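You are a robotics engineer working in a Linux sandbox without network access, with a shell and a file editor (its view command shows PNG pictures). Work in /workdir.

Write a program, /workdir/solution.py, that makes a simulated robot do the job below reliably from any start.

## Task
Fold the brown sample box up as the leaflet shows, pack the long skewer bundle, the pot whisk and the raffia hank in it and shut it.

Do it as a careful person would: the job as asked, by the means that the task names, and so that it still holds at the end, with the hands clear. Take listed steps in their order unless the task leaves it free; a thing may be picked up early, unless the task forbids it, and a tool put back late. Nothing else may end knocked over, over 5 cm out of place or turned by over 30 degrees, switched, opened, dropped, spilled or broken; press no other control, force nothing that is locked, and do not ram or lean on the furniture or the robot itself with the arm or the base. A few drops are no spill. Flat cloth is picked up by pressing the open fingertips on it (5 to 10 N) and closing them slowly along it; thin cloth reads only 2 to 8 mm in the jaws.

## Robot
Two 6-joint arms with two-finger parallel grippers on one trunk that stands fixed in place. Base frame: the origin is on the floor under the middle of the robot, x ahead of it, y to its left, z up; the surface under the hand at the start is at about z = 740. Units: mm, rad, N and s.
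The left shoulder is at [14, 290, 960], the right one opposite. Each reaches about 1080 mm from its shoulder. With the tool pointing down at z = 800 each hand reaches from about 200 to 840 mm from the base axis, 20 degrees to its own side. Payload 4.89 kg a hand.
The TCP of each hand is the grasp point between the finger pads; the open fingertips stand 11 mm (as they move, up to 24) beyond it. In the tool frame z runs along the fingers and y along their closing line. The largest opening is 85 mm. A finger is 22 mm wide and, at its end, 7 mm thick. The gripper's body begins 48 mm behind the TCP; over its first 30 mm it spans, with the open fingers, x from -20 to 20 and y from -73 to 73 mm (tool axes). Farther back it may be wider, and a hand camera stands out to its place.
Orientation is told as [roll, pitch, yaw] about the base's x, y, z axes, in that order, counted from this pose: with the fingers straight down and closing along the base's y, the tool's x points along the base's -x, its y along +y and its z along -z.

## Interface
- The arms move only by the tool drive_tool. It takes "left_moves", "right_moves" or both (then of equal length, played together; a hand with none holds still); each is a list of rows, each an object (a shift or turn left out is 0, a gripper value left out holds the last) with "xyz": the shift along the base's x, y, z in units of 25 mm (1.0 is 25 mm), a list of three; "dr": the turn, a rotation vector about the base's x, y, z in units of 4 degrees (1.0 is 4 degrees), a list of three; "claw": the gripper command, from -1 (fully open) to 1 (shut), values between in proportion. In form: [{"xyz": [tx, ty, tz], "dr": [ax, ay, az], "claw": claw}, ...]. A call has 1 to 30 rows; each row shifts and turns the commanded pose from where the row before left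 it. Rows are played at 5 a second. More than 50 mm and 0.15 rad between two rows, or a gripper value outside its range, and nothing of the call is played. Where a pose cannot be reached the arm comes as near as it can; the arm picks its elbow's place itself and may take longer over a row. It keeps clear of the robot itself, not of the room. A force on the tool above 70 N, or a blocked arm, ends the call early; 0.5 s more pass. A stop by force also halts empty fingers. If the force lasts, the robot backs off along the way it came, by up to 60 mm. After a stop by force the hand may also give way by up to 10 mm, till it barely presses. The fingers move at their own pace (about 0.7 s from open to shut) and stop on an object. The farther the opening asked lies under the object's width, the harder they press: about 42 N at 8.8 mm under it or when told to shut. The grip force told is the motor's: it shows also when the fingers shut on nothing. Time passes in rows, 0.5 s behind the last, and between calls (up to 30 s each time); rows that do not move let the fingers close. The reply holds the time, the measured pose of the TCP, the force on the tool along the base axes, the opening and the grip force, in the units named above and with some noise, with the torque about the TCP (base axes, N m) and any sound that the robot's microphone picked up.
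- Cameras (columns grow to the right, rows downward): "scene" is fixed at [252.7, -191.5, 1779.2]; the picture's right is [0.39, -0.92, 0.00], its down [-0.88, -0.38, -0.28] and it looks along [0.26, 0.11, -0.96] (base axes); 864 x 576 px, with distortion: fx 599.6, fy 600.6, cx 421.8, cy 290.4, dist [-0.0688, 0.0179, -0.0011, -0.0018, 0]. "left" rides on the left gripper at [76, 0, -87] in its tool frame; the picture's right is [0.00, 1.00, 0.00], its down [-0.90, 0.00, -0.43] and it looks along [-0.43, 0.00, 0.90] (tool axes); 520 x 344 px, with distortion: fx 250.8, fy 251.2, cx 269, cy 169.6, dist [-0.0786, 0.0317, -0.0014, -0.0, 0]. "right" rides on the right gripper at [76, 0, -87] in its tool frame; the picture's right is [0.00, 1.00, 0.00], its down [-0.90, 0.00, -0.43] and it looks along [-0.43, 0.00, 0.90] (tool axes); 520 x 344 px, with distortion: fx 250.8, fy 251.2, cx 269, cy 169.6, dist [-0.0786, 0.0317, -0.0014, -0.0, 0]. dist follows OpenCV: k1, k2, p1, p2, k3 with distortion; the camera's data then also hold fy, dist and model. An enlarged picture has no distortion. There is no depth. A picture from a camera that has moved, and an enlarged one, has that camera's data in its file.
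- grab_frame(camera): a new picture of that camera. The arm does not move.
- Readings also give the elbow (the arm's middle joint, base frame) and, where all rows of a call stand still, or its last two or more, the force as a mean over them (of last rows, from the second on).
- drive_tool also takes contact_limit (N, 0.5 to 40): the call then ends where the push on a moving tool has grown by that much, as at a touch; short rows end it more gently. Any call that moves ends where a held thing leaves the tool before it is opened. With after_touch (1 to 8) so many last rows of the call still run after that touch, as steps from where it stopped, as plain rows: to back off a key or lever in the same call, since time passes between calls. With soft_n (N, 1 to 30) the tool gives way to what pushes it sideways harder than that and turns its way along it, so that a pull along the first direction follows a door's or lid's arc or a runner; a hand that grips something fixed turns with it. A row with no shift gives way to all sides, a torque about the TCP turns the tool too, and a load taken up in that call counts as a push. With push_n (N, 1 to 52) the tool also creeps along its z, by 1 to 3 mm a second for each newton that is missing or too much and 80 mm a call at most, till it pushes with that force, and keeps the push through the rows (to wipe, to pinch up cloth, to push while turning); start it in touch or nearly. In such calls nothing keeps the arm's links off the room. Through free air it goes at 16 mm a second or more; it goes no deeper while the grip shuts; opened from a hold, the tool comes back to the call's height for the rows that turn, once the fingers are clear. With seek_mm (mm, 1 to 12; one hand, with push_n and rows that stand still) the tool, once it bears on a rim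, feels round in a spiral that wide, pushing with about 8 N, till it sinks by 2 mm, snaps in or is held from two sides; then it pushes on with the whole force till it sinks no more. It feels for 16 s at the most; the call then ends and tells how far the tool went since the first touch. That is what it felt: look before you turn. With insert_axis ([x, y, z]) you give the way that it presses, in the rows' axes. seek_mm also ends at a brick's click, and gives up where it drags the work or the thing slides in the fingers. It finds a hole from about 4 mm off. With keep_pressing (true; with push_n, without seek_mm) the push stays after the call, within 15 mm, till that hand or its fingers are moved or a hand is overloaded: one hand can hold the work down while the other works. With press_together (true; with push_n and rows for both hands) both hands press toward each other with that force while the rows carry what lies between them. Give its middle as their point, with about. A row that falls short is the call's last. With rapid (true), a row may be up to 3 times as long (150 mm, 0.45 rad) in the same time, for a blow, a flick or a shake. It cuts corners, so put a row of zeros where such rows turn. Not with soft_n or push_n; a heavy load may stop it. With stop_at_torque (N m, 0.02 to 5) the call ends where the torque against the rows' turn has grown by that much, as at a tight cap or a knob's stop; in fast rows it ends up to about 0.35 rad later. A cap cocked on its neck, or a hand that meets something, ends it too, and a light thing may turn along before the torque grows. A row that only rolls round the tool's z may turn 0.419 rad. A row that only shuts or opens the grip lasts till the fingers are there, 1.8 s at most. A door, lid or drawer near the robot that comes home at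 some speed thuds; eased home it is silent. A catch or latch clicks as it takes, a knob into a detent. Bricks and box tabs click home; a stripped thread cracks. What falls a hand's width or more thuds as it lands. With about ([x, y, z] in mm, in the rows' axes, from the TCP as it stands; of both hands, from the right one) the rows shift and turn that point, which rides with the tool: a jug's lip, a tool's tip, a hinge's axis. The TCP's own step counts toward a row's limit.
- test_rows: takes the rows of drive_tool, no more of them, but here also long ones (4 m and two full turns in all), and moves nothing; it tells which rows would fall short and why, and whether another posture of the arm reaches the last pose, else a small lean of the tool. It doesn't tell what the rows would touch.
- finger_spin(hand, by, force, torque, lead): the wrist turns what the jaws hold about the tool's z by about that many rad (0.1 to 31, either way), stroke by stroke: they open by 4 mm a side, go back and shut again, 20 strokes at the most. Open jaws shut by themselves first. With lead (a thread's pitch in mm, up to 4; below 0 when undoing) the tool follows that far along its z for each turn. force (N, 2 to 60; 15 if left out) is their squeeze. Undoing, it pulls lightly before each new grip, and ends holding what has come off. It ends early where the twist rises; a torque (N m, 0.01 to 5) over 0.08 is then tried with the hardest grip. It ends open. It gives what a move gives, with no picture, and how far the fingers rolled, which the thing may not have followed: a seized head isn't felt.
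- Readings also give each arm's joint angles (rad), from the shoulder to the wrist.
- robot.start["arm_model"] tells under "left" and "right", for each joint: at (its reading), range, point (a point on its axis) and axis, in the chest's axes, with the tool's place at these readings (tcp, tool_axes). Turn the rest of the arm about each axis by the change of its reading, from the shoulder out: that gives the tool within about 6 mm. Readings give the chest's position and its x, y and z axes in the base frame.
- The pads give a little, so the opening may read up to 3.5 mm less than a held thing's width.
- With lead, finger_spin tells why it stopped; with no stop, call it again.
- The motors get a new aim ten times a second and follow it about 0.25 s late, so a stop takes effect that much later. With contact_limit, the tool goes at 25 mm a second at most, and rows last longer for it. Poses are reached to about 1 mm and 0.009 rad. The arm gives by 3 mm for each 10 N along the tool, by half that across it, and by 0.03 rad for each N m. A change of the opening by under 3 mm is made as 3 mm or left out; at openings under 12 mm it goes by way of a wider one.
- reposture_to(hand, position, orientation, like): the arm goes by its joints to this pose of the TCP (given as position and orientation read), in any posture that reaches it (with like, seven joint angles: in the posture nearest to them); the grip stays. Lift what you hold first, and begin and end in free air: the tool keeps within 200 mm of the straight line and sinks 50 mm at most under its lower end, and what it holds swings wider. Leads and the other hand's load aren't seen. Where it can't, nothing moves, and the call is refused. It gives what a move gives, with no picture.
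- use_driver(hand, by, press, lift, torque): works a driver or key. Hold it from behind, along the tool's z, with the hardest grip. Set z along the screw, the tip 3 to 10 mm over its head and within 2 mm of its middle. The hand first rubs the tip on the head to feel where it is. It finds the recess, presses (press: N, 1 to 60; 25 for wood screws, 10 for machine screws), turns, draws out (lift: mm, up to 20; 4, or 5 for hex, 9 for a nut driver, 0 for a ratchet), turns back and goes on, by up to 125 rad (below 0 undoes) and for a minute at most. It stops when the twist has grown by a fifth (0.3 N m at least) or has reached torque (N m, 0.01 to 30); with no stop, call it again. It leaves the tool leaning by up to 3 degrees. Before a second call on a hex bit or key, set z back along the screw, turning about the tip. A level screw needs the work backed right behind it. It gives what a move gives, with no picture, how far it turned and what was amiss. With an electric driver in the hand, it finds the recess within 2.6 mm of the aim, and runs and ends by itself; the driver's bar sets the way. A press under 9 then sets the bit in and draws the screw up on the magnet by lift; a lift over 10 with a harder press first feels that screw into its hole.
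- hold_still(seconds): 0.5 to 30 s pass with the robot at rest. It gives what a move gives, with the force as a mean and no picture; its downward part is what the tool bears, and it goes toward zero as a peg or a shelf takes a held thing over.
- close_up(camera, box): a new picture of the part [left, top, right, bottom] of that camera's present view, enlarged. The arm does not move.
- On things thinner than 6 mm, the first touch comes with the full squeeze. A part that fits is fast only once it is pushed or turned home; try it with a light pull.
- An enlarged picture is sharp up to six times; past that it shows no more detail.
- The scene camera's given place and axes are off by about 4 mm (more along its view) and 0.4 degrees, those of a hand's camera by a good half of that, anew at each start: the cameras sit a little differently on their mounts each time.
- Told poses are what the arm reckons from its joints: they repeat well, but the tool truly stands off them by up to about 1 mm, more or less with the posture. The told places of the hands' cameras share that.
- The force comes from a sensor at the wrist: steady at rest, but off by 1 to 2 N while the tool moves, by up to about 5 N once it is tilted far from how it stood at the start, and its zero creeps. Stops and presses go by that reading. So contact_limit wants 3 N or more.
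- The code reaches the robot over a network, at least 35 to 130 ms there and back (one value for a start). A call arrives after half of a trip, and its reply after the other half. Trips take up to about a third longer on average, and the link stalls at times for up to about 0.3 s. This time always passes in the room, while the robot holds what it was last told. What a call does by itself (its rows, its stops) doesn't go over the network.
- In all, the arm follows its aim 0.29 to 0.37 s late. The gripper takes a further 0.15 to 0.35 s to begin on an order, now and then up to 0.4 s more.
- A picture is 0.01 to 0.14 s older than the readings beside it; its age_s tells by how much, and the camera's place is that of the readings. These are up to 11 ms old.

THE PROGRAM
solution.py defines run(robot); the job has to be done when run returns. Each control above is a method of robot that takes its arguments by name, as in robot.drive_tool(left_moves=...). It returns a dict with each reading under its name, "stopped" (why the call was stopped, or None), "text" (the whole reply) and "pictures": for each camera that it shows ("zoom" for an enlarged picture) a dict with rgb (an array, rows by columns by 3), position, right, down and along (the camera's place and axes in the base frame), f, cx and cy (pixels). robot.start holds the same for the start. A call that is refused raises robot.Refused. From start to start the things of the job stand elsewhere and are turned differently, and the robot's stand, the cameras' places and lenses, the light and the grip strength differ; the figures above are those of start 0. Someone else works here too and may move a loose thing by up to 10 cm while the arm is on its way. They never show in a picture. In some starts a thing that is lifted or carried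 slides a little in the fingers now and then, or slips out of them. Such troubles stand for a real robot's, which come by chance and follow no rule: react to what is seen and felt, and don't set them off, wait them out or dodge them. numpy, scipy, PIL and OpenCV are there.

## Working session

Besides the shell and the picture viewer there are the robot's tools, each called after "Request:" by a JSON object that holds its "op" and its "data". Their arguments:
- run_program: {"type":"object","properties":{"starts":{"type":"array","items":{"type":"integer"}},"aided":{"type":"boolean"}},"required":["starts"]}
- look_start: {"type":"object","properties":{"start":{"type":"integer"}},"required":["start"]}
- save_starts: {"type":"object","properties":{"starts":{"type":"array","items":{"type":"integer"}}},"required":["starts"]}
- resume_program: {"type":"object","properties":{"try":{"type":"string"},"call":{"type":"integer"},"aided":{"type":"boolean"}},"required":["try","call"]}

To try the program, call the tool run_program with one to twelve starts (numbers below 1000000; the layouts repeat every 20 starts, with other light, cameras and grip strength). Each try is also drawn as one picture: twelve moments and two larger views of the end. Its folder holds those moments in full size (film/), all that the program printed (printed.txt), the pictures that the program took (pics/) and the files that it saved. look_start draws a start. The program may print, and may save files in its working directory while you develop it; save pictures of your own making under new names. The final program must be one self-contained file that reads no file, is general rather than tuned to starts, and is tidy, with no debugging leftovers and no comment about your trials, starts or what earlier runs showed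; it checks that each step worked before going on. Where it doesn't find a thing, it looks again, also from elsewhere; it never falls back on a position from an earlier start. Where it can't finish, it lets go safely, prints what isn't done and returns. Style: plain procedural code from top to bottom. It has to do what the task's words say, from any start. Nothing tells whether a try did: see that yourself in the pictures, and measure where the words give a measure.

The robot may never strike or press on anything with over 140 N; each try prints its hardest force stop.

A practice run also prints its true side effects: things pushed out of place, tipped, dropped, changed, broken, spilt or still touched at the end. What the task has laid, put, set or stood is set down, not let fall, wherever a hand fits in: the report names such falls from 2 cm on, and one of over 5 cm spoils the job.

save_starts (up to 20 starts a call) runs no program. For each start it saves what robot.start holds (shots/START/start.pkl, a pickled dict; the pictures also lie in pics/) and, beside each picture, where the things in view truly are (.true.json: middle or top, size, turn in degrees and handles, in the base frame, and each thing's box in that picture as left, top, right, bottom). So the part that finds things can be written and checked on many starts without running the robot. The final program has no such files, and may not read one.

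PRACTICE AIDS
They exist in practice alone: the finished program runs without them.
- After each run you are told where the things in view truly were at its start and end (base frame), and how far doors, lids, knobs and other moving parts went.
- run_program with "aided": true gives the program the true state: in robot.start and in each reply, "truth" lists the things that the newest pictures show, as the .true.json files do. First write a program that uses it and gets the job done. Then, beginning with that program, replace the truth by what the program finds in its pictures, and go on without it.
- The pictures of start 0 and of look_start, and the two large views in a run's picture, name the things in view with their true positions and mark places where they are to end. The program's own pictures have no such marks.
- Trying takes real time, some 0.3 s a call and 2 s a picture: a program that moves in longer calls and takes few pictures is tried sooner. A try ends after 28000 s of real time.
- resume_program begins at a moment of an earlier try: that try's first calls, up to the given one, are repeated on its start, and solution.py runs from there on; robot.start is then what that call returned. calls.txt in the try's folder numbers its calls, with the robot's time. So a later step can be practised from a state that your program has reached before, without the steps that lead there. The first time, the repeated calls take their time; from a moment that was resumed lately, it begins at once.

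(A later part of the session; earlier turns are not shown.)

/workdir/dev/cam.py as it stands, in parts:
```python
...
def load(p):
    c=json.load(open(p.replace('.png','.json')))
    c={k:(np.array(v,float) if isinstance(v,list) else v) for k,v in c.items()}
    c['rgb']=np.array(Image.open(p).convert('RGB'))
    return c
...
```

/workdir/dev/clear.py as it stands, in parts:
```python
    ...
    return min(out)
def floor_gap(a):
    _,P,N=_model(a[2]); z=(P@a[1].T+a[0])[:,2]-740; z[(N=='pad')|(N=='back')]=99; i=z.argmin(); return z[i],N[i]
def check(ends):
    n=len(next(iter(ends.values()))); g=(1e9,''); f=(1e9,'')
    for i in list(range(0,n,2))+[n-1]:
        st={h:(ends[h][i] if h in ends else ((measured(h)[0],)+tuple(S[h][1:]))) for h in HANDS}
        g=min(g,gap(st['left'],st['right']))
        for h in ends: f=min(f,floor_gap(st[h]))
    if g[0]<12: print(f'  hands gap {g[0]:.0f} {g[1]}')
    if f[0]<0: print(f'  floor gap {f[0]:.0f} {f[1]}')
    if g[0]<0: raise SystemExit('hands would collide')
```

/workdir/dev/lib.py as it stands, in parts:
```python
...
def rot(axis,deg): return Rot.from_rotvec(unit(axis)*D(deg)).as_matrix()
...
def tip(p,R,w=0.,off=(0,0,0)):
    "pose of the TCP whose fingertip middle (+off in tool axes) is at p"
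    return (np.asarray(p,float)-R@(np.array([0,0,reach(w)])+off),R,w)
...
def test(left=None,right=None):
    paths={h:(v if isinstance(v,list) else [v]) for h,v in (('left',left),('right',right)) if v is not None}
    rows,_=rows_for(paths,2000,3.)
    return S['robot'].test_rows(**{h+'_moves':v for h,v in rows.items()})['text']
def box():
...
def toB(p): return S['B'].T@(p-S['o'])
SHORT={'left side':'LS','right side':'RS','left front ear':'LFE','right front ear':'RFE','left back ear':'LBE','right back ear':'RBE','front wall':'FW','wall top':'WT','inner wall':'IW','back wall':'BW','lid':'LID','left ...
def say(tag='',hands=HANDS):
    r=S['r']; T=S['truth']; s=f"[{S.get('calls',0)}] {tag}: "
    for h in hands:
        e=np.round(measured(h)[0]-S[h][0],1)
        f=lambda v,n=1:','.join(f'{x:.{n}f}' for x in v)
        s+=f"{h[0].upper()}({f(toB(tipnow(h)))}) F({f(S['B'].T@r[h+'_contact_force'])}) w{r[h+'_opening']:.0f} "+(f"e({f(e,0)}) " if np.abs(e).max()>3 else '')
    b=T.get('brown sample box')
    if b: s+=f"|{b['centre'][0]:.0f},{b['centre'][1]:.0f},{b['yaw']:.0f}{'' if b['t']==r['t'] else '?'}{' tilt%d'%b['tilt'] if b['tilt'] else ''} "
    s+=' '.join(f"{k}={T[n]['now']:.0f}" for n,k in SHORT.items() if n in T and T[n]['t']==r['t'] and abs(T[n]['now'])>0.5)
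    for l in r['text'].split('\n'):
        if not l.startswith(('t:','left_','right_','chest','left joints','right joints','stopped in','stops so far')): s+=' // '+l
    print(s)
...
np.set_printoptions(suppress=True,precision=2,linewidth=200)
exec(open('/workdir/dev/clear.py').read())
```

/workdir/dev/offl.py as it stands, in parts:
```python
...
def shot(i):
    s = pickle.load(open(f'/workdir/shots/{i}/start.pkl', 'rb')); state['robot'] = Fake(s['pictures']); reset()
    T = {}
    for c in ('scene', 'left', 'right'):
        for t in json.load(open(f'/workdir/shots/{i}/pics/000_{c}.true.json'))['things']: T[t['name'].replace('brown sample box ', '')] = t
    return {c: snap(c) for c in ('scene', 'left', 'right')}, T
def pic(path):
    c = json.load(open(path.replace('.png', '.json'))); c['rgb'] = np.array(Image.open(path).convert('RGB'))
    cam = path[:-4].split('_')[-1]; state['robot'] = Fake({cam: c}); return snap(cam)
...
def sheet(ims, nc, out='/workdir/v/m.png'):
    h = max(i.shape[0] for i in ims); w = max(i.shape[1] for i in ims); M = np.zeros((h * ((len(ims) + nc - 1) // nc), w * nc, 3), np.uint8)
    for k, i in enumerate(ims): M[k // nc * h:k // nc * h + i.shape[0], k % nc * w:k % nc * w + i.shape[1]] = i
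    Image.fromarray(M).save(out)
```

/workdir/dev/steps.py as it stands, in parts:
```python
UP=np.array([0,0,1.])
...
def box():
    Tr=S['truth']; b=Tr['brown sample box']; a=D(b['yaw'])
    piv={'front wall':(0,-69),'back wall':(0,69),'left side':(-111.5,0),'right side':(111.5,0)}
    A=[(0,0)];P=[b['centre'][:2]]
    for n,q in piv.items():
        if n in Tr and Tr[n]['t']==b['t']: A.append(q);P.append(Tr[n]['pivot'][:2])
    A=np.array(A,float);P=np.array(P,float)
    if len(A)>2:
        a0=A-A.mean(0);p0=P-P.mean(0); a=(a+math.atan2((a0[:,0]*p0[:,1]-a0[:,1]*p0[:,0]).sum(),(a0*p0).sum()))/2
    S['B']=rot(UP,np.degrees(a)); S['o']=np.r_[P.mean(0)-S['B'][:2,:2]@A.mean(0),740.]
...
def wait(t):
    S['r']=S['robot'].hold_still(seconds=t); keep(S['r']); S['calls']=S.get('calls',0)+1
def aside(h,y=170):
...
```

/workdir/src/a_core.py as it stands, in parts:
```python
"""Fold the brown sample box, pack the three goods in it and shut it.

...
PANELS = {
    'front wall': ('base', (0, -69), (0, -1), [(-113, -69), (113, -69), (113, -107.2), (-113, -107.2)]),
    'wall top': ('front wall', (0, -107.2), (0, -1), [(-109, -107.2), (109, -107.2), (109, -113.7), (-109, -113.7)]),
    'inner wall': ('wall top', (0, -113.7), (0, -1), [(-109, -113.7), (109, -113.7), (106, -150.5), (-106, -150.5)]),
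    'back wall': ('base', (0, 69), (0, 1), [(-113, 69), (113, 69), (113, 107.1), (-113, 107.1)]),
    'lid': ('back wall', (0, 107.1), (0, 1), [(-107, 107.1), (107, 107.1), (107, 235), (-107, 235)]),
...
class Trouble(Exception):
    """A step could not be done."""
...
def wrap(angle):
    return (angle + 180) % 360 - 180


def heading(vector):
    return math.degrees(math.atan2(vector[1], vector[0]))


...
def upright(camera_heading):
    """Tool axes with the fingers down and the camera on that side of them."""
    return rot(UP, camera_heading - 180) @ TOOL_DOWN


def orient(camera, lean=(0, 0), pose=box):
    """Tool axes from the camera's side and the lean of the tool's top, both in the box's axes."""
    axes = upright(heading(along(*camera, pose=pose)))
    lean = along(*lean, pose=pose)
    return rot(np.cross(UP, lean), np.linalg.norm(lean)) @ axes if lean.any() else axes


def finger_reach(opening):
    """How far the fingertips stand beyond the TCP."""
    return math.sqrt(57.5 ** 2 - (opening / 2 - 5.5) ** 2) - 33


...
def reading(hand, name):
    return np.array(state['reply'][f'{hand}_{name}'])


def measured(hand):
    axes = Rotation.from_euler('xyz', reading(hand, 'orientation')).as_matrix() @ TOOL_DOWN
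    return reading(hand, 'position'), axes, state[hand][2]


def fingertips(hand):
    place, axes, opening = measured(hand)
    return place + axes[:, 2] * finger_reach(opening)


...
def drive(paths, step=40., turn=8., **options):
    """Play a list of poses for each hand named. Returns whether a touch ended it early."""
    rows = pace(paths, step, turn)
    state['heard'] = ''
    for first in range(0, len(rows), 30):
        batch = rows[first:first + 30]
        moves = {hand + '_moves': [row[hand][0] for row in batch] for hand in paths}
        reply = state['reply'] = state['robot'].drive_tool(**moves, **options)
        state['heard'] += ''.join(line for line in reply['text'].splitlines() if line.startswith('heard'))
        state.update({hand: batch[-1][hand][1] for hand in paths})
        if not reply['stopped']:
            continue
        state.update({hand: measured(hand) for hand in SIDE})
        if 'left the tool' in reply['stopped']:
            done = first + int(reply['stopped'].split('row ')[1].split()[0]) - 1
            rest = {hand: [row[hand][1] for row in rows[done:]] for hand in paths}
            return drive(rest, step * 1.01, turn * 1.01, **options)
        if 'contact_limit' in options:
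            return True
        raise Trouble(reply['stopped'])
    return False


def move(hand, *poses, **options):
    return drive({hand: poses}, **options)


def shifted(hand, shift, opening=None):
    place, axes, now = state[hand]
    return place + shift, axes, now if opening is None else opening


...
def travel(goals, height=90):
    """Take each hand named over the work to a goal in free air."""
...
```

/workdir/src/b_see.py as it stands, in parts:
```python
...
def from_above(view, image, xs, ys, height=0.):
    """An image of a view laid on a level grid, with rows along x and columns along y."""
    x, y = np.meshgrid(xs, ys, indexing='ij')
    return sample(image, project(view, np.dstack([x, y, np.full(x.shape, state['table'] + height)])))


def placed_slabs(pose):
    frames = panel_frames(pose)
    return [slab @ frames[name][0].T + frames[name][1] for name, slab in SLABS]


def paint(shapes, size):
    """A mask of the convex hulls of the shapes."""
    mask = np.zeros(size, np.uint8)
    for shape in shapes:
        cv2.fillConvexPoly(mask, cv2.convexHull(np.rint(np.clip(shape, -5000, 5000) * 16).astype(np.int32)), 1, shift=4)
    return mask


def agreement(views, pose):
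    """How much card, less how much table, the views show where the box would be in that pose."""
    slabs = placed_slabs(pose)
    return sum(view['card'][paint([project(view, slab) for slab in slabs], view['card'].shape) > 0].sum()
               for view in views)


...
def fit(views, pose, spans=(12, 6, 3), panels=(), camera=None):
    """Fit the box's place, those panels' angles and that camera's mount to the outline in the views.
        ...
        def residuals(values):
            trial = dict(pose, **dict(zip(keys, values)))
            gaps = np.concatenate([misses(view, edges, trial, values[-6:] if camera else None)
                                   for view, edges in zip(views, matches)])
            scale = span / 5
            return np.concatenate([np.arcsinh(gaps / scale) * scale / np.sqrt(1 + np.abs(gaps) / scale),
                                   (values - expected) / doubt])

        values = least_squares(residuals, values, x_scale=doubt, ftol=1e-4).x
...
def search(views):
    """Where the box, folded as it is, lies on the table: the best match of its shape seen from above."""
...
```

```bash
cd /workdir
python3 - <<'EOF'
import re
s=open('/workdir/src/b_see.py').read()
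s=s.replace("""            scale = span / 5
            return np.concatenate([np.arcsinh(gaps / scale) * scale / np.sqrt(1 + np.abs(gaps) / scale),
                                   (values - expected) / doubt])
""","""            softened = np.sign(gaps) * np.sqrt(np.log1p((gaps * 5 / span) ** 2))
            return np.concatenate([softened / 3, (values - expected) / doubt])
""")
open('/workdir/src/b_see.py','w').write(s)
EOF
cat > src/c_stage.py <<'EOF'


# ---------------------------------------------------------------- laying the blank square

PIVOT = (0, 56)  # the blank turns in the least room about this point
CELL = 4
MAP_X, MAP_Y = np.arange(100, 1000, CELL), np.arange(-600, 760, CELL)


def map_room(views):
    """For each place on the table, how far it is to the nearest thing other than the blank."""
    blue = sum(from_above(view, view['warmth'] < -0.04, MAP_X, MAP_Y) for view in views) > 0.5
    blank = paint([(slab[:, 1::-1] - (MAP_Y[0], MAP_X[0])) / CELL for slab in placed_slabs(box)], blue.shape)
    free = cv2.morphologyEx(blue | cv2.dilate(blank, np.ones((3, 3), np.uint8)), cv2.MORPH_CLOSE, np.ones((5, 5)))
    front_edge = np.median(blue[:, np.abs(MAP_Y - 200) < 300].argmax(0))
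    free[:int(front_edge) + 6] = 1
    free[MAP_X < 175] = 0
    return (cv2.distanceTransform(free, cv2.DIST_L2, 5) - cv2.distanceTransform(1 - free, cv2.DIST_L2, 5)) * CELL
EOF
cat > /tmp/t2.py <<'EOF'
exec(open('/workdir/dev/offl.py').read())
ims=[]
for i in range(20):
    V,T=shot(i); p=search(list(V.values())); q,sh=fit([V['left']],p); box.update(q)
    room=map_room(list(V.values()))
    rgb=from_above(V['scene'],V['scene']['rgb'],MAP_X,MAP_Y); r2=from_above(V['left'],V['left']['rgb'],MAP_X,MAP_Y); m=r2.sum(2)>150; rgb[m]=r2[m]
    rgb[room<0]*=0.5; rgb[np.abs(room)<5]=(255,0,0); im=np.ascontiguousarray(rgb.astype(np.uint8))
    s=f'{i:2d} yaw {q["yaw"]:4.0f}'
    for sg in (1,-1):
        A=at(sg*135,-132,0); N=at(-sg*152,128,0)
        R=[room[int((P[0]-100)/4),int((P[1]+600)/4)] for P in (A,N)]
        for P in (A,N): cv2.circle(im,(int((P[1]+600)/4),int((P[0]-100)/4)),3,(0,255,0) if sg>0 else (255,255,0),-1)
        s+=f' | line {(heading(A-N))%180-90:4.0f} A {A[:2].round()} {R[0]:3.0f} N {N[:2].round()} {R[1]:3.0f}'
    print(s); ims.append(im[::-1,::-1])
sheet(ims,5)
EOF
python3 /tmp/t2.py
```

```text
 0 yaw    2 | line   50 A [677.  14.]  65 N [382. 264.] 208 | line  -46 A [407.   5.] 155 N [685. 274.]  68
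 1 yaw -102 | line  -54 A [ 318. -110.] 144 N [633. 116.] 188 | line   30 A [375. 154.] 200 N [ 568. -182.]  42
 2 yaw  -92 | line  -44 A [293. -49.] 120 N [564. 227.] 170 | line   40 A [303. 220.] 128 N [552. -76.]   4
 3 yaw -116 | line  -68 A [297.  39.]  32 N [656. 183.] 172 | line   16 A [415. 282.] 240 N [523. -90.]  58
 4 yaw  160 | line   28 A [317. 228.] 144 N [ 496. -115.] 124 | line  -68 A [570. 135.] 138 N [210. -10.]  36
 5 yaw    4 | line   52 A [528.  52.] 152 N [224. 292.]  52 | line  -44 A [258.  34.]  84 N [528. 312.] 164
 6 yaw  -95 | line  -48 A [325.   5.] 124 N [611. 266.] 192 | line   37 A [350. 274.] 176 N [582. -37.]  90
 7 yaw  -91 | line  -43 A [377. -17.] 197 N [640. 268.] 163 | line   42 A [380. 253.]  84 N [637. -36.] 154
 8 yaw   54 | line  -78 A [666. 191.] 145 N [287. 111.] 112 | line    6 A [507. -28.]  78 N [465. 357.] 284
 9 yaw -160 | line   68 A [296. 142.] 124 N [655.  -5.] 108 | line  -28 A [551. 234.] 219 N [ 369. -108.] 129
10 yaw  -37 | line   11 A [489.   7.] 102 N [415. 387.] 240 | line  -85 A [273. 169.] 100 N [658. 205.] 138
11 yaw -106 | line  -58 A [258.  -6.]  84 N [587. 199.] 144 | line   26 A [332. 254.]  90 N [504. -93.] 128
12 yaw   31 | line   79 A [707. 116.]  44 N [327. 190.] 152 | line  -17 A [476. -24.]  -8 N [588. 347.] 187
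13 yaw  -85 | line  -37 A [365. -36.]  87 N [599. 273.] 168 | line   47 A [341. 233.] 168 N [626. -30.]  84
14 yaw  -51 | line   -4 A [ 393. -105.]  70 N [417. 281.] 244 | line   81 A [224. 106.]  52 N [607.  44.] 136
15 yaw   64 | line  -68 A [726. 264.]  14 N [365. 121.] 192 | line   16 A [606.  22.] 152 N [500. 394.] 189
16 yaw   -3 | line   45 A [ 567. -115.]  70 N [294. 160.] 120 | line  -51 A [ 298. -101.] 117 N [598. 144.] 100
17 yaw  -95 | line  -48 A [326. -83.] 152 N [612. 178.] 212 | line   37 A [352. 186.] 158 N [ 583. -125.]  28
18 yaw  -18 | line   30 A [494. -60.]  82 N [303. 276.] 128 | line  -66 A [238.  24.]  64 N [591. 182.] 104
19 yaw -166 | line   62 A [379. 237.] 204 N [721.  55.]  58 | line  -34 A [641. 303.] 107 N [427. -20.] 191
```

View /workdir/v/m.png

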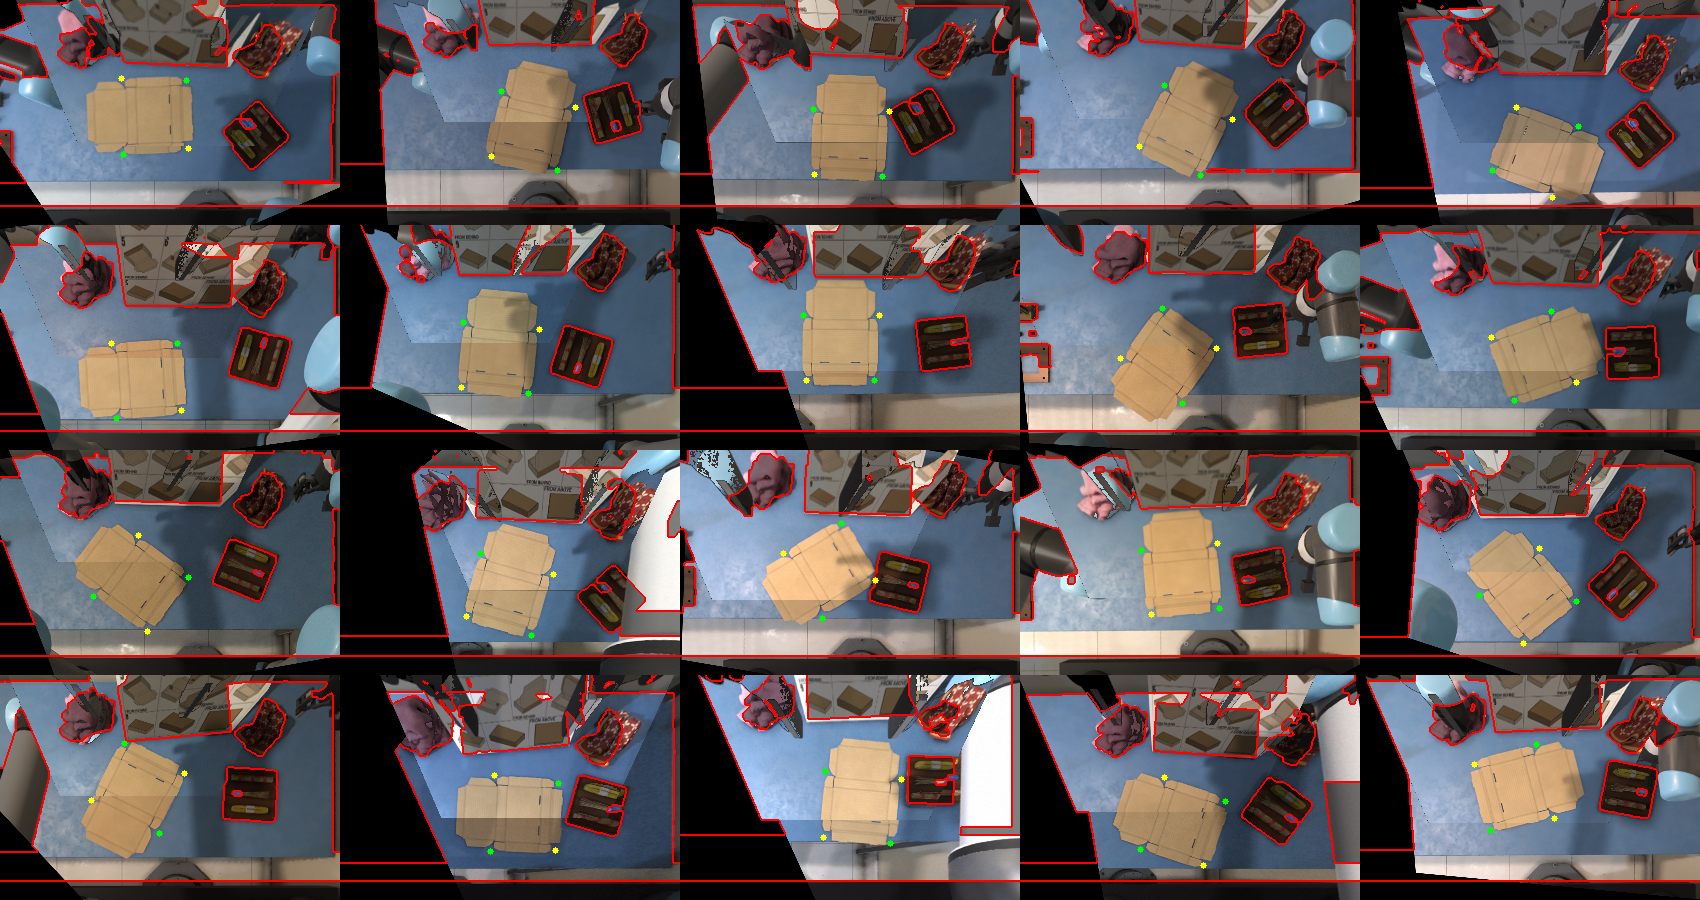

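```bash
cd /workdir && cat >> src/b_see.py <<'EOF'


def camera_at(place, camera_heading, opening=85.):
    """The upright pose that puts a hand's camera there."""
    axes = upright(camera_heading)
    return place - axes @ np.array([76, 0, -87]), axes, opening


def locate(views, guesses=({},)):
    """Bring the box up to date from the views, trying each guess at the angles. Returns whether it was found."""
    for start in (lambda: box, lambda: search(views)):
        pose, _ = fit(views, start(), (12, 6))
        pose = max((dict(pose, **guess) for guess in guesses), key=lambda trial: agreement(views, trial))
        pose, share = fit(views, pose, (8, 4, 3), list(guesses[0]))
        if share > 0.55:
            box.update(pose)
            return True
    return False
EOF
cat > src/c_stage.py <<'EOF'


# ---------------------------------------------------------------- laying the blank square

PIVOT = (0, 56)  # the blank turns in the least room about this point
CELL = 4
MAP_X, MAP_Y = np.arange(100, 1000, CELL), np.arange(-600, 760, CELL)
# A shut fingertip's place in a corner of the blank's outline, and the way out of that corner.
FRONT_CORNER, BACK_NOTCH = np.array([(121.5, -122), (9, -9)]), np.array([(136.8, 118.5), (17, 9)])
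CAGES = [(FRONT_CORNER, BACK_NOTCH * (-1, 1)), (FRONT_CORNER * (-1, 1), BACK_NOTCH), (BACK_NOTCH, BACK_NOTCH * (-1, 1))]


def high_pose(hand):
    return camera_at(np.array([470, 100 + 340 * SIDE[hand], state['table'] + 560]), 90 * SIDE[hand])


def survey():
    """Find the blank, and from its look on three sides of each hand work out how that hand's camera sits."""
    for _ in range(3):
        travel({hand: high_pose(hand) for hand in SIDE})
        views = {hand: [snap(hand)] for hand in SIDE}
        for hand, side in SIDE.items():
            for x, y, camera_heading in ((330, 100 + 60 * side, 180), (450, 100 - 110 * side, -90 * side)):
                travel({hand: camera_at(np.array([x, y, state['table'] + 400]), camera_heading)})
                views[hand].append(snap(hand))
            travel({hand: high_pose(hand)})
        rough = search(views['left'] + views['right'])
        fits = [fit(views[hand], rough, (12, 8, 5, 3, 3), camera=hand) for hand in SIDE]
        if min(share for _, share in fits) > 0.6:
            box.update(fits[0][0])
            return map_room(views['left'] + views['right'])
    raise Trouble('the flat box cannot be found')


def map_room(views):
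    """For each place on the table, how far it is to the nearest thing other than the blank."""
    blue = sum(from_above(view, view['warmth'] < -0.04, MAP_X, MAP_Y) for view in views) > 0.5
    blank = paint([(slab[:, 1::-1] - (MAP_Y[0], MAP_X[0])) / CELL for slab in placed_slabs(box)], blue.shape)
    free = cv2.morphologyEx(blue | cv2.dilate(blank, np.ones((3, 3))), cv2.MORPH_CLOSE, np.ones((3, 3)))
    front_edge = np.median(blue[:, np.abs(MAP_Y - 200) < 300].argmax(0))
    free[:int(front_edge) + 6] = 1
    free[MAP_X < 175] = 0
    return cv2.distanceTransform(free, cv2.DIST_L2, 5) * CELL


def room_at(room, point):
    return room[np.abs(MAP_X - point[0]).argmin(), np.abs(MAP_Y - point[1]).argmin()]


def feel_table():
    """Measure the table's height by touching the blank with each hand."""
    heights = []
    for hand in SIDE:
        axes = upright(180)
        travel({hand: tip(at(0, 0, 20), axes)})
        if not move(hand, tip(at(0, 0, -12), axes), step=1.5, contact_limit=4):
            raise Trouble('the table is not where it was seen')
        heights.append(fingertips(hand)[2] - CARD)
        travel({hand: high_pose(hand)})
    state['table'] = np.mean(heights)


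def about_pivot(x, y, yaw):
    """The box's pose with its pivot at x, y."""
    offset = rot(UP, yaw) @ np.array([*PIVOT, 0])
    return dict(box, x=x - offset[0], y=y - offset[1], yaw=yaw)


def choose_cage(room):
    """The two corners that the hands can best get at, with their cameras' sides, and how far they can turn."""
    options = []
    for cage in CAGES:
        corners = dict(zip(SIDE, sorted(cage, key=lambda corner: -at(*corner[0], 0)[1])))
        line = heading(at(*corners['left'][0], 0) - at(*corners['right'][0], 0)) - 90
        turn = np.clip(wrap(-box['yaw']), -55 - line, 55 - line)
        clearance = min(room_at(room, at(*corner.sum(0), 0)) for corner in cage)
        if abs(line) < 66 and clearance > 20:
            sides = {hand: 1 if abs(wrap(box['yaw'] + turn / 2 - 185 + 30 * SIDE[hand])) < 90 else -1 for hand in SIDE}
            options.append((abs(wrap(box['yaw'] + turn)) + 0.2 * abs(line) - min(clearance, 60), corners, sides, turn))
    if not options:
        raise Trouble('there is no room for the fingers beside the flat box')
    return min(options, key=lambda option: option[0])[1:]


def slide_blank(room, target):
    """Slide the blank to the target between two shut fingertips, and turn it as far toward square as they can."""
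    corners, sides, turn = choose_cage(room)

    def cage(out, z, pose=box):
        return {hand: tip(at(*(corner[0] + out * corner[1]), z, pose), orient((sides[hand], 0), pose=pose))
                for hand, corner in corners.items()}

    def play(cages, **options):
        return drive({hand: [poses[hand] for poses in cages] for hand in SIDE}, **options)

    before = dict(box)
    travel(cage(1, 200))
    if not locate([snap(hand) for hand in SIDE]) or np.linalg.norm(at(0, 0, 0) - at(0, 0, 0, before)) > 10:
        return
    play([cage(1, 12)], step=30)
    pose = box
    if not play([cage(1, 1)], step=2, contact_limit=4):
        stroke = [about_pivot(*target, box['yaw'] + angle) for angle in np.linspace(0, turn, int(abs(turn) / 6) + 2)]
        if not play([cage(0, 1)] + [cage(0, 1, pose) for pose in stroke], step=5, turn=3, contact_limit=10):
            pose = stroke[-1]
            play([cage(0, 1, pose), cage(0.5, 1, pose)], step=5)
    drive({hand: [shifted(hand, UP * 15), shifted(hand, UP * 200)] for hand in SIDE})
    box.update(pose)


def lay_square():
    """Bring the blank to open table, with its length straight ahead and its lid to the left."""
    room = survey()
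    feel_table()
    x, y = np.meshgrid(MAP_X, MAP_Y, indexing='ij')
    merit = np.minimum(room, 255) - 0.1 * np.hypot(x - 520, y - 206) - 1000 * ((x > 520) | (np.abs(y - 230) > 70))
    target = x.flat[merit.argmax()], y.flat[merit.argmax()]
    for _ in range(8):
        if abs(wrap(box['yaw'])) < 3 and np.linalg.norm(at(*PIVOT, 0)[:2] - target) < 10:
            return
        slide_blank(room, target)
        travel({hand: high_pose(hand) for hand in SIDE})
        if not locate([snap(hand) for hand in SIDE]):
            room = survey()
    raise Trouble('the flat box cannot be laid square')
EOF
cat > src/f_run.py <<'EOF'


def begin(robot):
    state.update(robot=robot, reply=robot.start, table=740., mount={camera: np.zeros(6) for camera in SIDE})
    box.update(dict.fromkeys(PANELS, 0.), x=0., y=0., yaw=0.)
    for hand in SIDE:
        state[hand] = (None, None, min(85., float(reading(hand, 'opening'))))
        state[hand] = measured(hand)
EOF
cat > dev/hook.py <<'EOF'
# development only: truth log, clearance check, checkpoints
import pickle, sys, time, os
np.set_printoptions(suppress=True, precision=1, linewidth=200)
_ns = {'np': np, 'math': math, 'rot': rot, 'reach': finger_reach, 'HANDS': ('left', 'right')}
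exec(open('/workdir/dev/clear.py').read(), _ns)
TR = {}; DEV = {'n': 0, 'log': open('log.txt', 'w'), 'tags': [], 'pics': 0}
SHORT = {'left side': 'near side', 'right side': 'far side', 'left front ear': 'near front ear', 'right front ear': 'far front ear', 'left back ear': 'near back ear', 'right back ear': 'far back ear', 'front wall': 'front wall', 'wall top': 'wall top', 'inner wall': 'inner wall', 'back wall': 'back wall', 'lid': 'lid', 'left lid wing': 'near wing', 'right lid wing': 'far wing', 'lid flap': 'flap'}
def ab(n): return ''.join(w[0] for w in n.split()).upper() if ' ' in n else n[:3].upper()
def log(*a): print(*a, file=DEV['log'], flush=True)
def true_pose():
    b = TR.get('brown sample box')
    if not b: return None
    a = math.radians(b['yaw']); A = [(0, 0)]; P = [b['centre'][:2]]
    for n, q in {'front wall': (0, -69), 'back wall': (0, 69), 'left side': (-111.5, 0), 'right side': (111.5, 0)}.items():
        if n in TR and TR[n]['t'] == b['t']: A.append(q); P.append(TR[n]['pivot'][:2])
    A = np.array(A, float); P = np.array(P, float)
    if len(A) > 2:
        a0 = A - A.mean(0); p0 = P - P.mean(0); a += math.radians(wrap(math.degrees(math.atan2((a0[:, 0] * p0[:, 1] - a0[:, 1] * p0[:, 0]).sum(), (a0 * p0).sum()) - a))) / 2
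    o = P.mean(0) - rot(UP, math.degrees(a))[:2, :2] @ A.mean(0)
    return o[0], o[1], math.degrees(a), b['tilt'], b['t']
def true_text():
    t = true_pose()
    if not t: return ''
    return f"|d {t[0]-box['x']:.1f},{t[1]-box['y']:.1f},{wrap(t[2]-box['yaw']):.1f}{' tilt%d' % t[3] if t[3] else ''}{'' if t[4] == DEV['n'] else '?'} " + ' '.join(
        f"{ab(k)}={TR[n]['now']:.0f}" for n, k in SHORT.items() if n in TR and TR[n]['t'] == DEV['n'] and abs(TR[n]['now']) > 1.5 and abs(TR[n]['now'] - DEV.get('shown', {}).get(n, 0)) > 1.5 and DEV.setdefault('shown', {}).__setitem__(n, TR[n]['now']) is None)
def where():
    f = sys._getframe(2); out = []
    while f and len(out) < 2:
        if f.f_code.co_name not in ('drive', 'move', 'call', 'play', '_drive', '<lambda>', '<listcomp>', '<dictcomp>', 'wrapped', 'run'): out.append(f"{f.f_code.co_name}:{f.f_lineno}")
        f = f.f_back
    return '<'.join(out)
class Spy:
    def __init__(s, robot): s.r = robot; s.start = robot.start; s.Refused = robot.Refused; s.keep(robot.start)
    def keep(s, r):
        for t in r.get('truth') or []: TR[t['name'].replace('brown sample box ', '')] = dict(t, t=DEV['n'])
    def __getattr__(s, name):
        def call(**kw):
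            r = getattr(s.r, name)(**kw); DEV['n'] += 1; s.keep(r)
            if name in ('drive_tool', 'hold_still'):
                state['reply'] = r; txt = f"[{DEV['n']}] {where()} "; B = rot(UP, box['yaw']); f = lambda v, n=1: ','.join(f'{x:.{n}f}' for x in v)
                for h in SIDE:
                    if h + '_moves' in kw or name == 'hold_still':
                        w = float(reading(h, 'opening')); p, R, _ = measured(h)
                        txt += f"{h[0].upper()}({f(B.T @ (p + R[:, 2] * finger_reach(min(w, 85)) - at(0, 0, 0)))}) F({f(B.T @ reading(h, 'contact_force'), 0)}) w{w:.1f}{'/%.0fN' % reading(h, 'finger_force') if reading(h, 'finger_force') > 4 else ''} "
                txt += true_text()
                for l in r['text'].split('\n'):
                    if not l.startswith(('t:', 'left_', 'right_', 'chest', 'left joints', 'right joints', 'stops so far')): txt += ' // ' + l[:90]
                log(txt)
            elif name == 'test_rows': log(f"[{DEV['n']}] test", r['text'][:300])
            return r
        return call
_pace = pace
def pace(paths, step, turn):
    rows = _pace(paths, step, turn); g = (1e9, ''); fl = (1e9, '')
    for row in rows[::2] + rows[-1:]:
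        st = {h: row[h][1] if h in row else measured(h) for h in SIDE}
        g = min(g, _ns['gap'](st['left'], st['right']))
        for h in row: fl = min(fl, _ns['floor_gap'](st[h]))
    if g[0] < 12: log(f'  hands gap {g[0]:.0f} {g[1]}')
    if fl[0] < 0: log(f'  floor gap {fl[0]:.0f} {fl[1]}')
    return rows
_snap = snap
def snap(camera):
    v = _snap(camera); DEV['pics'] += 1
    with open('views.pkl', 'ab') as f: pickle.dump({'n': DEV['n'], 'camera': camera, 'where': where(), 'box': dict(box), 'true': true_pose(), 'TR': {k: t for k, t in TR.items() if t['t'] == DEV['n']}, 'mount': dict(state['mount']), 'table': state['table']}, f)
    return v
_fit = fit
def fit(views, pose, *a, **k):
    p, share = _fit(views, pose, *a, **k); DEV['share'] = share
    if k.get('camera'):
        t = true_pose(); log('  calib', k['camera'], np.round(state['mount'][k['camera']] * [1, 1, 1, 10, 10, 10], 1), f'share {share:.2f}', t and f"err {p['x']-t[0]:.1f},{p['y']-t[1]:.1f},{wrap(p['yaw']-t[2]):.1f}")
    return p, share
_locate = locate
def locate(views, guesses=({},)):
    ok = _locate(views, guesses); inv = {v: k for k, v in SHORT.items()}; t = true_pose()
    log(f"  [{DEV['n']}] LOCATE {ok} {DEV['share']:.2f} at {box['x']:.1f},{box['y']:.1f},{box['yaw']:.1f}", t and f"err {box['x']-t[0]:.1f},{box['y']-t[1]:.1f},{wrap(box['yaw']-t[2]):.1f}", ' '.join(f"{ab(n)}={box[n]:.0f}({TR[inv[n]]['now']:.0f})" if inv.get(n) in TR else f"{ab(n)}={box[n]:.0f}" for n in guesses[0]))
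    return ok
def checkpoint(tag):
    pickle.dump(({k: v for k, v in state.items() if k not in ('robot', 'reply')}, dict(box), DEV['n']), open(f'cp_{tag}.pkl', 'wb')); log(f"== checkpoint {tag} call {DEV['n']} t={state['reply']['t']}")
def restore(run_name, tag):
    st, b, n = pickle.load(open(f'/workdir/runs/{run_name}/cp_{tag}.pkl', 'rb')); state.update(st); box.update(b); DEV['n'] = n
EOF
cat > build.py <<'EOF'
"""build.py            -> final solution.py
   build.py driver.py  -> program + dev hook + driver"""
import sys, glob
s = ''.join(open(f).read() for f in sorted(glob.glob('/workdir/src/[a-z]_*.py')))
if len(sys.argv) > 1: s += '\n\n' + open('/workdir/dev/hook.py').read() + '\n\n' + open(sys.argv[1]).read()
compile(s, 'solution.py', 'exec'); open('/workdir/solution.py', 'w').write(s); print(len(s.splitlines()), 'lines')
EOF
cat > dev/d_stage.py <<'EOF'
def run(robot):
    begin(Spy(robot))
    try: lay_square()
    except Trouble as e: print('TROUBLE', e)
    log('table', state['table']); checkpoint('square')
EOF
python3 build.py dev/d_stage.py
```

```text
621 lines
```

Request:
{"op": "run_program", "data": {"starts": [29], "aided": true}}

```text
start 29: the program ran to its end; ended at 298 s after 112 calls; force stops 0; side effects: none; picture: runs/044_start29/film.png
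truly, at the start (base frame, mm): brown sample box middle [469.0, 63.0, 741.0], turned -160.0 degrees; long skewer bundle middle [558.0, -319.0, 755.0], turned 93.0 degrees; brown sample box inside top [470.0, 62.0, 743.0], turned -160.0 degrees; pot whisk middle [498.0, -321.0, 753.0], turned 93.0 degrees; raffia hank middle [438.0, -325.0, 753.0], turned 93.0 degrees; brown sample box left side middle [592.0, 107.0, 741.0], turned to 0.0 degrees (shut 90.0, open 0.0); brown sample box left back ear middle [621.0, 25.0, 741.0], turned to 0.0 degrees (shut 90.0, open 0.0); brown sample box left front ear middle [562.0, 191.0, 741.0], turned to 0.0 degrees (shut 90.0, open 0.0); brown sample box left lid wing middle [641.0, -60.0, 741.0], turned to 0.0 degrees (shut 90.0, open 0.0); goods tray middle [498.0, -322.0, 746.0], turned 93.0 degrees; leaflet middle [855.0, 16.0, 873.0], turned -92.0 degrees; brown sample box back wall middle [499.0, -20.0, 741.0], turned to -0.0 degrees (shut 90.0, open 0.0); brown sample box front wall middle [439.0, 146.0, 741.0], turned to -0.0 degrees (shut 90.0, open 0.0); brown sample box wall top middle [432.0, 168.0, 741.0], turned to -0.0 degrees (shut 90.0, open 0.0); brown sample box inner wall middle [424.0, 188.0, 741.0], turned to 0.0 degrees (shut 90.0, open 0.0); brown sample box lid middle [527.0, -98.0, 741.0], turned to 0.0 degrees (shut 90.0, open 0.0)
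truly, at the end (base frame, mm): brown sample box middle [512.0, 147.0, 742.0], turned 0.0 degrees; long skewer bundle middle [558.0, -319.0, 755.0], turned 93.0 degrees; brown sample box inside top [512.0, 149.0, 743.0], turned 0.0 degrees; pot whisk middle [498.0, -321.0, 753.0], turned 93.0 degrees; raffia hank middle [438.0, -325.0, 753.0], turned 93.0 degrees
truly, parts that move: brown sample box left side turns from 90 (shut) to 0 (open) degrees: 0 at the start, 0 to 0 on the way, 0 at the end; brown sample box left back ear turns from 90 (shut) to 0 (open) degrees: 0 at the start, 0 to 0 on the way, 0 at the end; brown sample box left front ear turns from 90 (shut) to 0 (open) degrees: 0 at the start, 0 to 0 on the way, 0 at the end; brown sample box left lid wing turns from 90 (shut) to 0 (open) degrees: 0 at the start, 0 to 0 on the way, 0 at the end; brown sample box back wall turns from 90 (shut) to 0 (open) degrees: -0 at the start, -0 to -0 on the way, -0 at the end; brown sample box front wall turns from 90 (shut) to 0 (open) degrees: -0 at the start, -0 to -0 on the way, 0 at the end; brown sample box wall top turns from 90 (shut) to 0 (open) degrees: -0 at the start, -0 to -0 on the way, -0 at the end; brown sample box inner wall turns from 90 (shut) to 0 (open) degrees: 0 at the start, 0 to 0 on the way, 0 at the end
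TROUBLE the flat box cannot be laid square
```

```bash
cd /workdir && ls runs/044_start29 && cut -c1-190 runs/044_start29/log.txt | head -75
```

```text
calls.txt
cp_square.pkl
film
film.png
log.txt
pics
printed.txt
solution.py
views.pkl
[1] travel:221<survey:418 L(469.9,364.2,462.1) F(0,0,-0) w85.2 R(470.1,-164.7,461.6) F(0,-1,-0) w85.2 |d 469.0,63.0,-160.0 
[4] travel:221<survey:422 L(406.5,159.6,302.3) F(-0,-0,-0) w85.2 |d 469.0,63.2,-160.2 
[6] travel:221<survey:422 L(450.8,66.5,302.7) F(0,0,-1) w85.2 |d 469.0,63.2,-160.2 
[8] travel:221<survey:424 L(469.8,364.0,463.1) F(1,-1,-1) w85.2 |d 469.0,63.0,-160.0 
[9] travel:221<survey:422 R(406.2,39.1,302.2) F(0,-1,-0) w85.2 |d 469.0,63.2,-160.2 
[11] travel:221<survey:422 R(450.7,132.5,301.5) F(-0,-2,-0) w85.2 |d 469.0,63.2,-160.2 
[13] travel:221<survey:424 R(469.8,-165.1,462.6) F(-0,0,-1) w85.2 |d 469.0,63.0,-160.0 
  calib left [ 0.5 -1.6 -0.5 -0.3 -0.6  0.2] share 0.88 err -0.6,1.6,-0.3
  calib right [-0.2  0.5 -0.9  0.6  1.   0. ] share 0.93 err 0.4,0.6,-0.3
[14] travel:221<feel_table:453 L(0.3,0.3,21.8) F(-0,1,0) w0.0/32N |d 0.6,-1.4,0.1 
[15] feel_table:454<lay_square:512 L(-0.2,0.8,2.7) F(-0,0,1) w0.0/30N |d 0.6,-1.4,0.1  // stopped in row 15 (left hand): the force on the tool changed by as much as was asked; the 
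[16] travel:221<feel_table:457 L(-102.8,-281.4,461.9) F(-1,0,-0) w85.2 |d 0.6,-1.6,0.3 
[17] travel:221<feel_table:453 R(-0.4,0.7,20.7) F(1,0,-0) w0.0/32N |d 0.6,-1.4,0.1 
[18] feel_table:454<lay_square:512 R(-0.6,0.6,2.6) F(-0,0,1) w0.0/30N |d 0.6,-1.4,0.1  // stopped in row 15 (right hand): the force on the tool changed by as much as was asked; the
[19] travel:221<feel_table:457 R(75.6,215.6,461.6) F(1,-0,-0) w85.2 |d 0.6,-1.6,0.3 
[20] travel:221<slide_blank:495 L(-131.2,-131.1,199.8) F(-0,1,0) w0.0/32N R(154.4,127.5,199.7) F(0,0,-0) w0.0/32N |d 0.6,-1.4,0.1 
  [22] LOCATE True 0.79 at 469.0,64.3,-160.3 err -0.0,1.1,-0.1 
[23] slide_blank:498<lay_square:519 L(-131.1,-131.7,11.4) F(-0,0,0) w0.0/33N R(154.0,127.8,12.2) F(-0,-0,-0) w0.0/32N |d 0.0,-1.1,0.1 
[24] slide_blank:500<lay_square:519 L(-131.2,-131.6,0.7) F(-1,0,1) w0.0/32N R(154.3,127.6,1.3) F(-0,1,0) w0.0/32N |d 0.0,-1.1,0.1 
[25] slide_blank:502<lay_square:519 L(-135.3,-148.1,1.2) F(-1,1,-0) w0.0/32N R(123.9,93.2,2.7) F(-1,-1,2) w0.0/32N |d 6.0,20.5,-1.8  // stopped in row 12 (right hand): the force on the tool 
[26] slide_blank:505<lay_square:519 L(-135.1,-147.6,201.1) F(0,0,-1) w0.0/32N R(124.9,93.8,201.2) F(0,-0,-1) w0.0/32N |d 6.0,20.3,-1.7 
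[27] travel:221<lay_square:520 L(-101.6,-281.7,462.2) F(-1,0,-0) w85.2 R(76.1,217.0,460.6) F(0,-0,-1) w85.2 |d 6.0,20.7,-1.7 
  [29] LOCATE True 0.98 at 475.1,85.6,-161.9 err 0.1,0.6,0.1 
[30] travel:221<slide_blank:495 L(-129.8,-131.1,199.4) F(-0,0,0) w0.0/32N R(154.1,128.4,197.4) F(0,0,-1) w0.0/32N |d -0.1,-1.0,-0.1 
[31] travel:221<slide_blank:495 L(-130.3,-130.3,200.5) F(-0,0,0) w0.0/32N R(154.0,127.2,200.3) F(1,0,-1) w0.0/32N |d -0.1,-1.0,-0.1 
  [33] LOCATE True 0.79 at 475.1,85.6,-161.9 err 0.1,1.0,0.1 
[34] slide_blank:498<lay_square:519 L(-130.4,-130.7,11.7) F(-0,0,0) w0.0/32N R(153.5,127.1,12.1) F(-0,0,-1) w0.0/32N |d -0.1,-1.0,-0.1 
[35] slide_blank:500<lay_square:519 L(-130.3,-130.6,1.1) F(-0,0,0) w0.0/33N R(153.7,127.2,1.1) F(0,-0,-1) w0.0/33N |d -0.1,-1.0,-0.1 
[36] slide_blank:502<lay_square:519 L(-134.4,-148.5,1.0) F(-0,0,0) w0.0/32N R(123.5,91.9,2.9) F(-0,-1,1) w0.0/33N |d 6.9,20.4,-1.2  // stopped in row 12 (right hand): the force on the tool c
[37] slide_blank:505<lay_square:519 L(-134.2,-148.5,201.0) F(-1,1,-1) w0.0/33N R(124.4,92.3,202.1) F(1,0,-1) w0.0/32N |d 6.9,20.2,-1.2 
[38] travel:221<lay_square:520 L(-81.6,-265.8,461.5) F(-1,1,-0) w84.8 R(83.0,236.7,461.3) F(0,0,-1) w85.2 |d 6.9,20.4,-1.1 
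  [40] LOCATE True 0.98 at 481.8,106.2,-163.3 err -0.2,0.2,-0.3 
[41] travel:221<slide_blank:495 L(-130.7,-130.0,199.6) F(-0,0,0) w0.0/32N R(155.6,128.6,198.4) F(-0,0,-1) w0.0/32N |d 0.2,-0.4,0.1 
[42] travel:221<slide_blank:495 L(-130.5,-131.3,199.8) F(-1,1,0) w0.0/33N R(153.3,127.6,200.1) F(0,1,-1) w0.0/33N |d 0.2,-0.4,0.1 
  [44] LOCATE True 0.78 at 481.6,106.2,-163.2 err -0.4,0.4,-0.1 
[45] slide_blank:498<lay_square:519 L(-131.1,-130.9,11.7) F(-1,0,-0) w0.0/32N R(152.6,127.6,12.0) F(0,0,-1) w0.0/32N |d 0.4,-0.4,0.1 
[46] slide_blank:500<lay_square:519 L(-131.4,-130.8,0.7) F(-1,-0,0) w0.0/33N R(152.8,127.5,1.4) F(0,0,-0) w0.0/32N |d 0.4,-0.4,0.1 
[47] slide_blank:502<lay_square:519 L(-136.9,-156.0,0.6) F(-0,0,-1) w0.0/33N R(121.1,83.8,2.8) F(0,-1,1) w0.0/30N |d 7.4,26.6,-1.7  // stopped in row 14 (right hand): the force on the tool c
[48] slide_blank:505<lay_square:519 L(-136.4,-156.1,200.8) F(-0,1,-0) w0.0/32N R(121.1,83.6,201.4) F(0,0,-1) w0.0/32N |d 7.4,26.4,-1.7 
[49] travel:221<lay_square:520 L(-62.6,-250.2,462.2) F(-0,1,-0) w85.2 R(89.6,255.9,460.6) F(-0,-0,-1) w84.8 |d 7.4,26.8,-1.8 
  [51] LOCATE True 0.99 at 489.0,133.9,-164.6 err 0.0,0.9,0.4 
[52] travel:221<slide_blank:495 L(-130.4,-130.7,199.4) F(-1,0,-0) w0.0/30N R(153.9,127.9,198.1) F(0,0,-1) w0.0/32N |d -0.0,-1.3,-0.3 
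  [54] LOCATE True 0.79 at 488.8,133.6,-164.6 err -0.2,1.0,0.3 
[55] slide_blank:498<lay_square:519 L(-131.0,-131.0,10.4) F(-0,0,0) w0.0/30N R(153.9,127.1,10.1) F(-0,1,-1) w0.0/32N |d 0.2,-1.0,-0.3 
[56] slide_blank:500<lay_square:519 L(-131.1,-131.3,0.7) F(-0,-0,0) w0.0/30N R(154.0,127.1,-0.1) F(0,0,-0) w0.0/32N |d 0.2,-1.0,-0.3  // stopped in row 6 (right hand): the force on the tool 
[57] slide_blank:505<lay_square:519 L(-130.7,-131.3,201.3) F(0,0,-1) w0.0/30N R(154.6,127.4,200.1) F(0,0,-1) w0.0/32N |d 0.2,-1.0,-0.3 
[58] travel:221<lay_square:520 L(-42.1,-226.5,462.3) F(-0,1,-0) w85.2 R(98.0,282.3,462.0) F(0,-0,-1) w85.2 |d 0.2,-0.6,-0.4 
  [60] LOCATE True 0.98 at 489.1,133.8,-164.6 err 0.1,0.8,0.4 
[61] travel:221<slide_blank:495 L(-130.5,-130.8,199.5) F(-0,0,-0) w0.0/32N R(154.3,127.4,199.6) F(-0,1,-1) w0.0/30N |d -0.1,-1.2,-0.3 
  [63] LOCATE True 0.79 at 489.2,133.8,-164.5 err 0.2,1.2,0.4 
[64] slide_blank:498<lay_square:519 L(-131.0,-131.0,11.4) F(0,0,0) w0.0/32N R(154.5,127.6,11.5) F(0,0,-1) w0.0/31N |d -0.2,-1.2,-0.4 
[65] slide_blank:500<lay_square:519 L(-130.9,-131.3,0.7) F(-0,0,0) w0.0/32N R(154.5,127.4,0.9) F(-0,0,-0) w0.0/30N |d -0.2,-1.2,-0.4 
[66] slide_blank:502<lay_square:519 L(-163.1,-241.6,0.7) F(-1,-0,0) w0.0/32N R(91.4,2.8,3.0) F(2,-1,5) w0.0/30N |d 19.6,92.8,-3.4 
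[67] slide_blank:502<lay_square:519 L(-40.1,-276.6,0.6) F(-1,1,-0) w0.0/32N R(29.9,68.3,2.9) F(3,-1,5) w0.0/30N |d 38.4,82.3,15.5 
[68] slide_blank:502<lay_square:519 L(81.6,-234.4,0.9) F(-1,-0,-0) w0.0/32N R(-58.2,87.6,2.9) F(4,1,5) w0.0/30N |d 63.7,88.8,24.3 
[69] slide_blank:502<lay_square:519 L(124.5,-192.9,1.0) F(-1,-0,-0) w0.0/32N R(-98.8,79.0,2.9) F(4,2,6) w0.0/30N |d 63.7,89.3,24.3 
[70] slide_blank:504<lay_square:519 L(129.1,-197.6,0.6) F(-1,0,-0) w0.0/32N R(-103.7,86.3,2.9) F(1,-3,5) w0.0/30N |d 63.9,88.3,24.4 
[71] slide_blank:505<lay_square:519 L(129.3,-197.3,200.6) F(-1,-1,-1) w0.0/32N R(-103.1,87.6,201.3) F(-0,-0,-1) w0.0/30N |d 63.9,88.3,24.4 
[72] travel:221<lay_square:520 L(-166.9,45.6,461.1) F(0,0,-0) w85.2 R(348.5,-66.4,460.6) F(0,0,-1) w85.2 |d 91.8,29.7,-62.1 
  [74] LOCATE True 0.86 at 553.3,223.3,-140.2 err 0.3,1.3,-0.2 
[75] travel:221<slide_blank:495 L(-131.5,-130.7,199.0) F(-1,0,-0) w0.0/32N R(152.5,125.3,198.5) F(0,1,-1) w0.0/32N |d -0.1,-1.3,0.0 
[76] travel:221<slide_blank:495 L(-131.4,-130.7,200.1) F(-0,1,0) w0.0/32N R(153.9,127.7,200.6) F(0,0,-1) w0.0/32N |d -0.1,-1.3,0.0 
  [78] LOCATE True 0.69 at 553.2,222.5,-140.2 err -0.0,0.5,-0.1 
[79] slide_blank:498<lay_square:519 L(-131.0,-130.7,11.6) F(-1,0,0) w0.0/32N R(153.9,128.3,12.6) F(1,0,-0) w0.0/32N |d 0.0,-0.5,0.1 
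[80] slide_blank:500<lay_square:519 L(-131.0,-131.2,0.5) F(-0,0,0) w0.0/32N R(153.9,128.3,1.4) F(0,0,-1) w0.0/32N |d 0.0,-0.5,0.1 
[81] slide_blank:502<lay_square:519 L(-43.5,-207.6,1.1) F(-1,-0,-1) w0.0/32N R(164.3,79.0,3.0) F(1,-1,2) w0.0/30N |d -56.4,6.3,12.5 
[82] slide_blank:502<lay_square:519 L(82.0,-221.7,1.3) F(-0,0,-0) w0.0/32N R(93.4,131.7,2.7) F(2,-1,3) w0.0/29N |d -69.2,-15.7,43.4 
[83] slide_blank:502<lay_square:519 L(141.3,-200.0,0.9) F(-1,-0,-1) w0.0/32N R(50.4,141.5,3.0) F(1,0,2) w0.0/30N |d -68.8,-29.1,59.0 
[84] slide_blank:504<lay_square:519 L(143.4,-206.1,0.6) F(0,1,-0) w0.0/32N R(50.1,150.3,2.9) F(0,-1,2) w0.0/30N |d -65.2,-33.3,59.1 
[85] slide_blank:505<lay_square:519 L(143.6,-206.2,200.5) F(-0,1,-1) w0.0/32N R(50.3,150.6,201.7) F(0,0,-1) w0.0/32N |d -65.2,-33.3,59.1 
[86] travel:221<lay_square:520 L(-166.4,44.5,462.3) F(0,0,-1) w85.2 R(351.9,-67.4,462.7) F(-0,0,-1) w85.2 |d 26.8,-3.4,-3.0 
[87] travel:221<lay_square:520 L(-165.4,43.6,462.2) F(-0,1,-1) w85.2 R(350.4,-64.6,461.9) F(0,-0,-1) w85.2 |d 26.8,-3.4,-3.0 
  [89] LOCATE True 0.92 at 487.9,190.7,-81.2 err -0.1,1.7,-0.2 
[90] travel:221<slide_blank:495 L(-152.9,127.7,199.9) F(0,0,0) w0.0/30N R(131.2,-131.3,200.4) F(1,1,-0) w0.0/32N |d 0.1,-1.5,0.1 
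  [92] LOCATE True 0.80 at 488.0,189.4,-81.1 err -0.0,0.2,-0.0 
```

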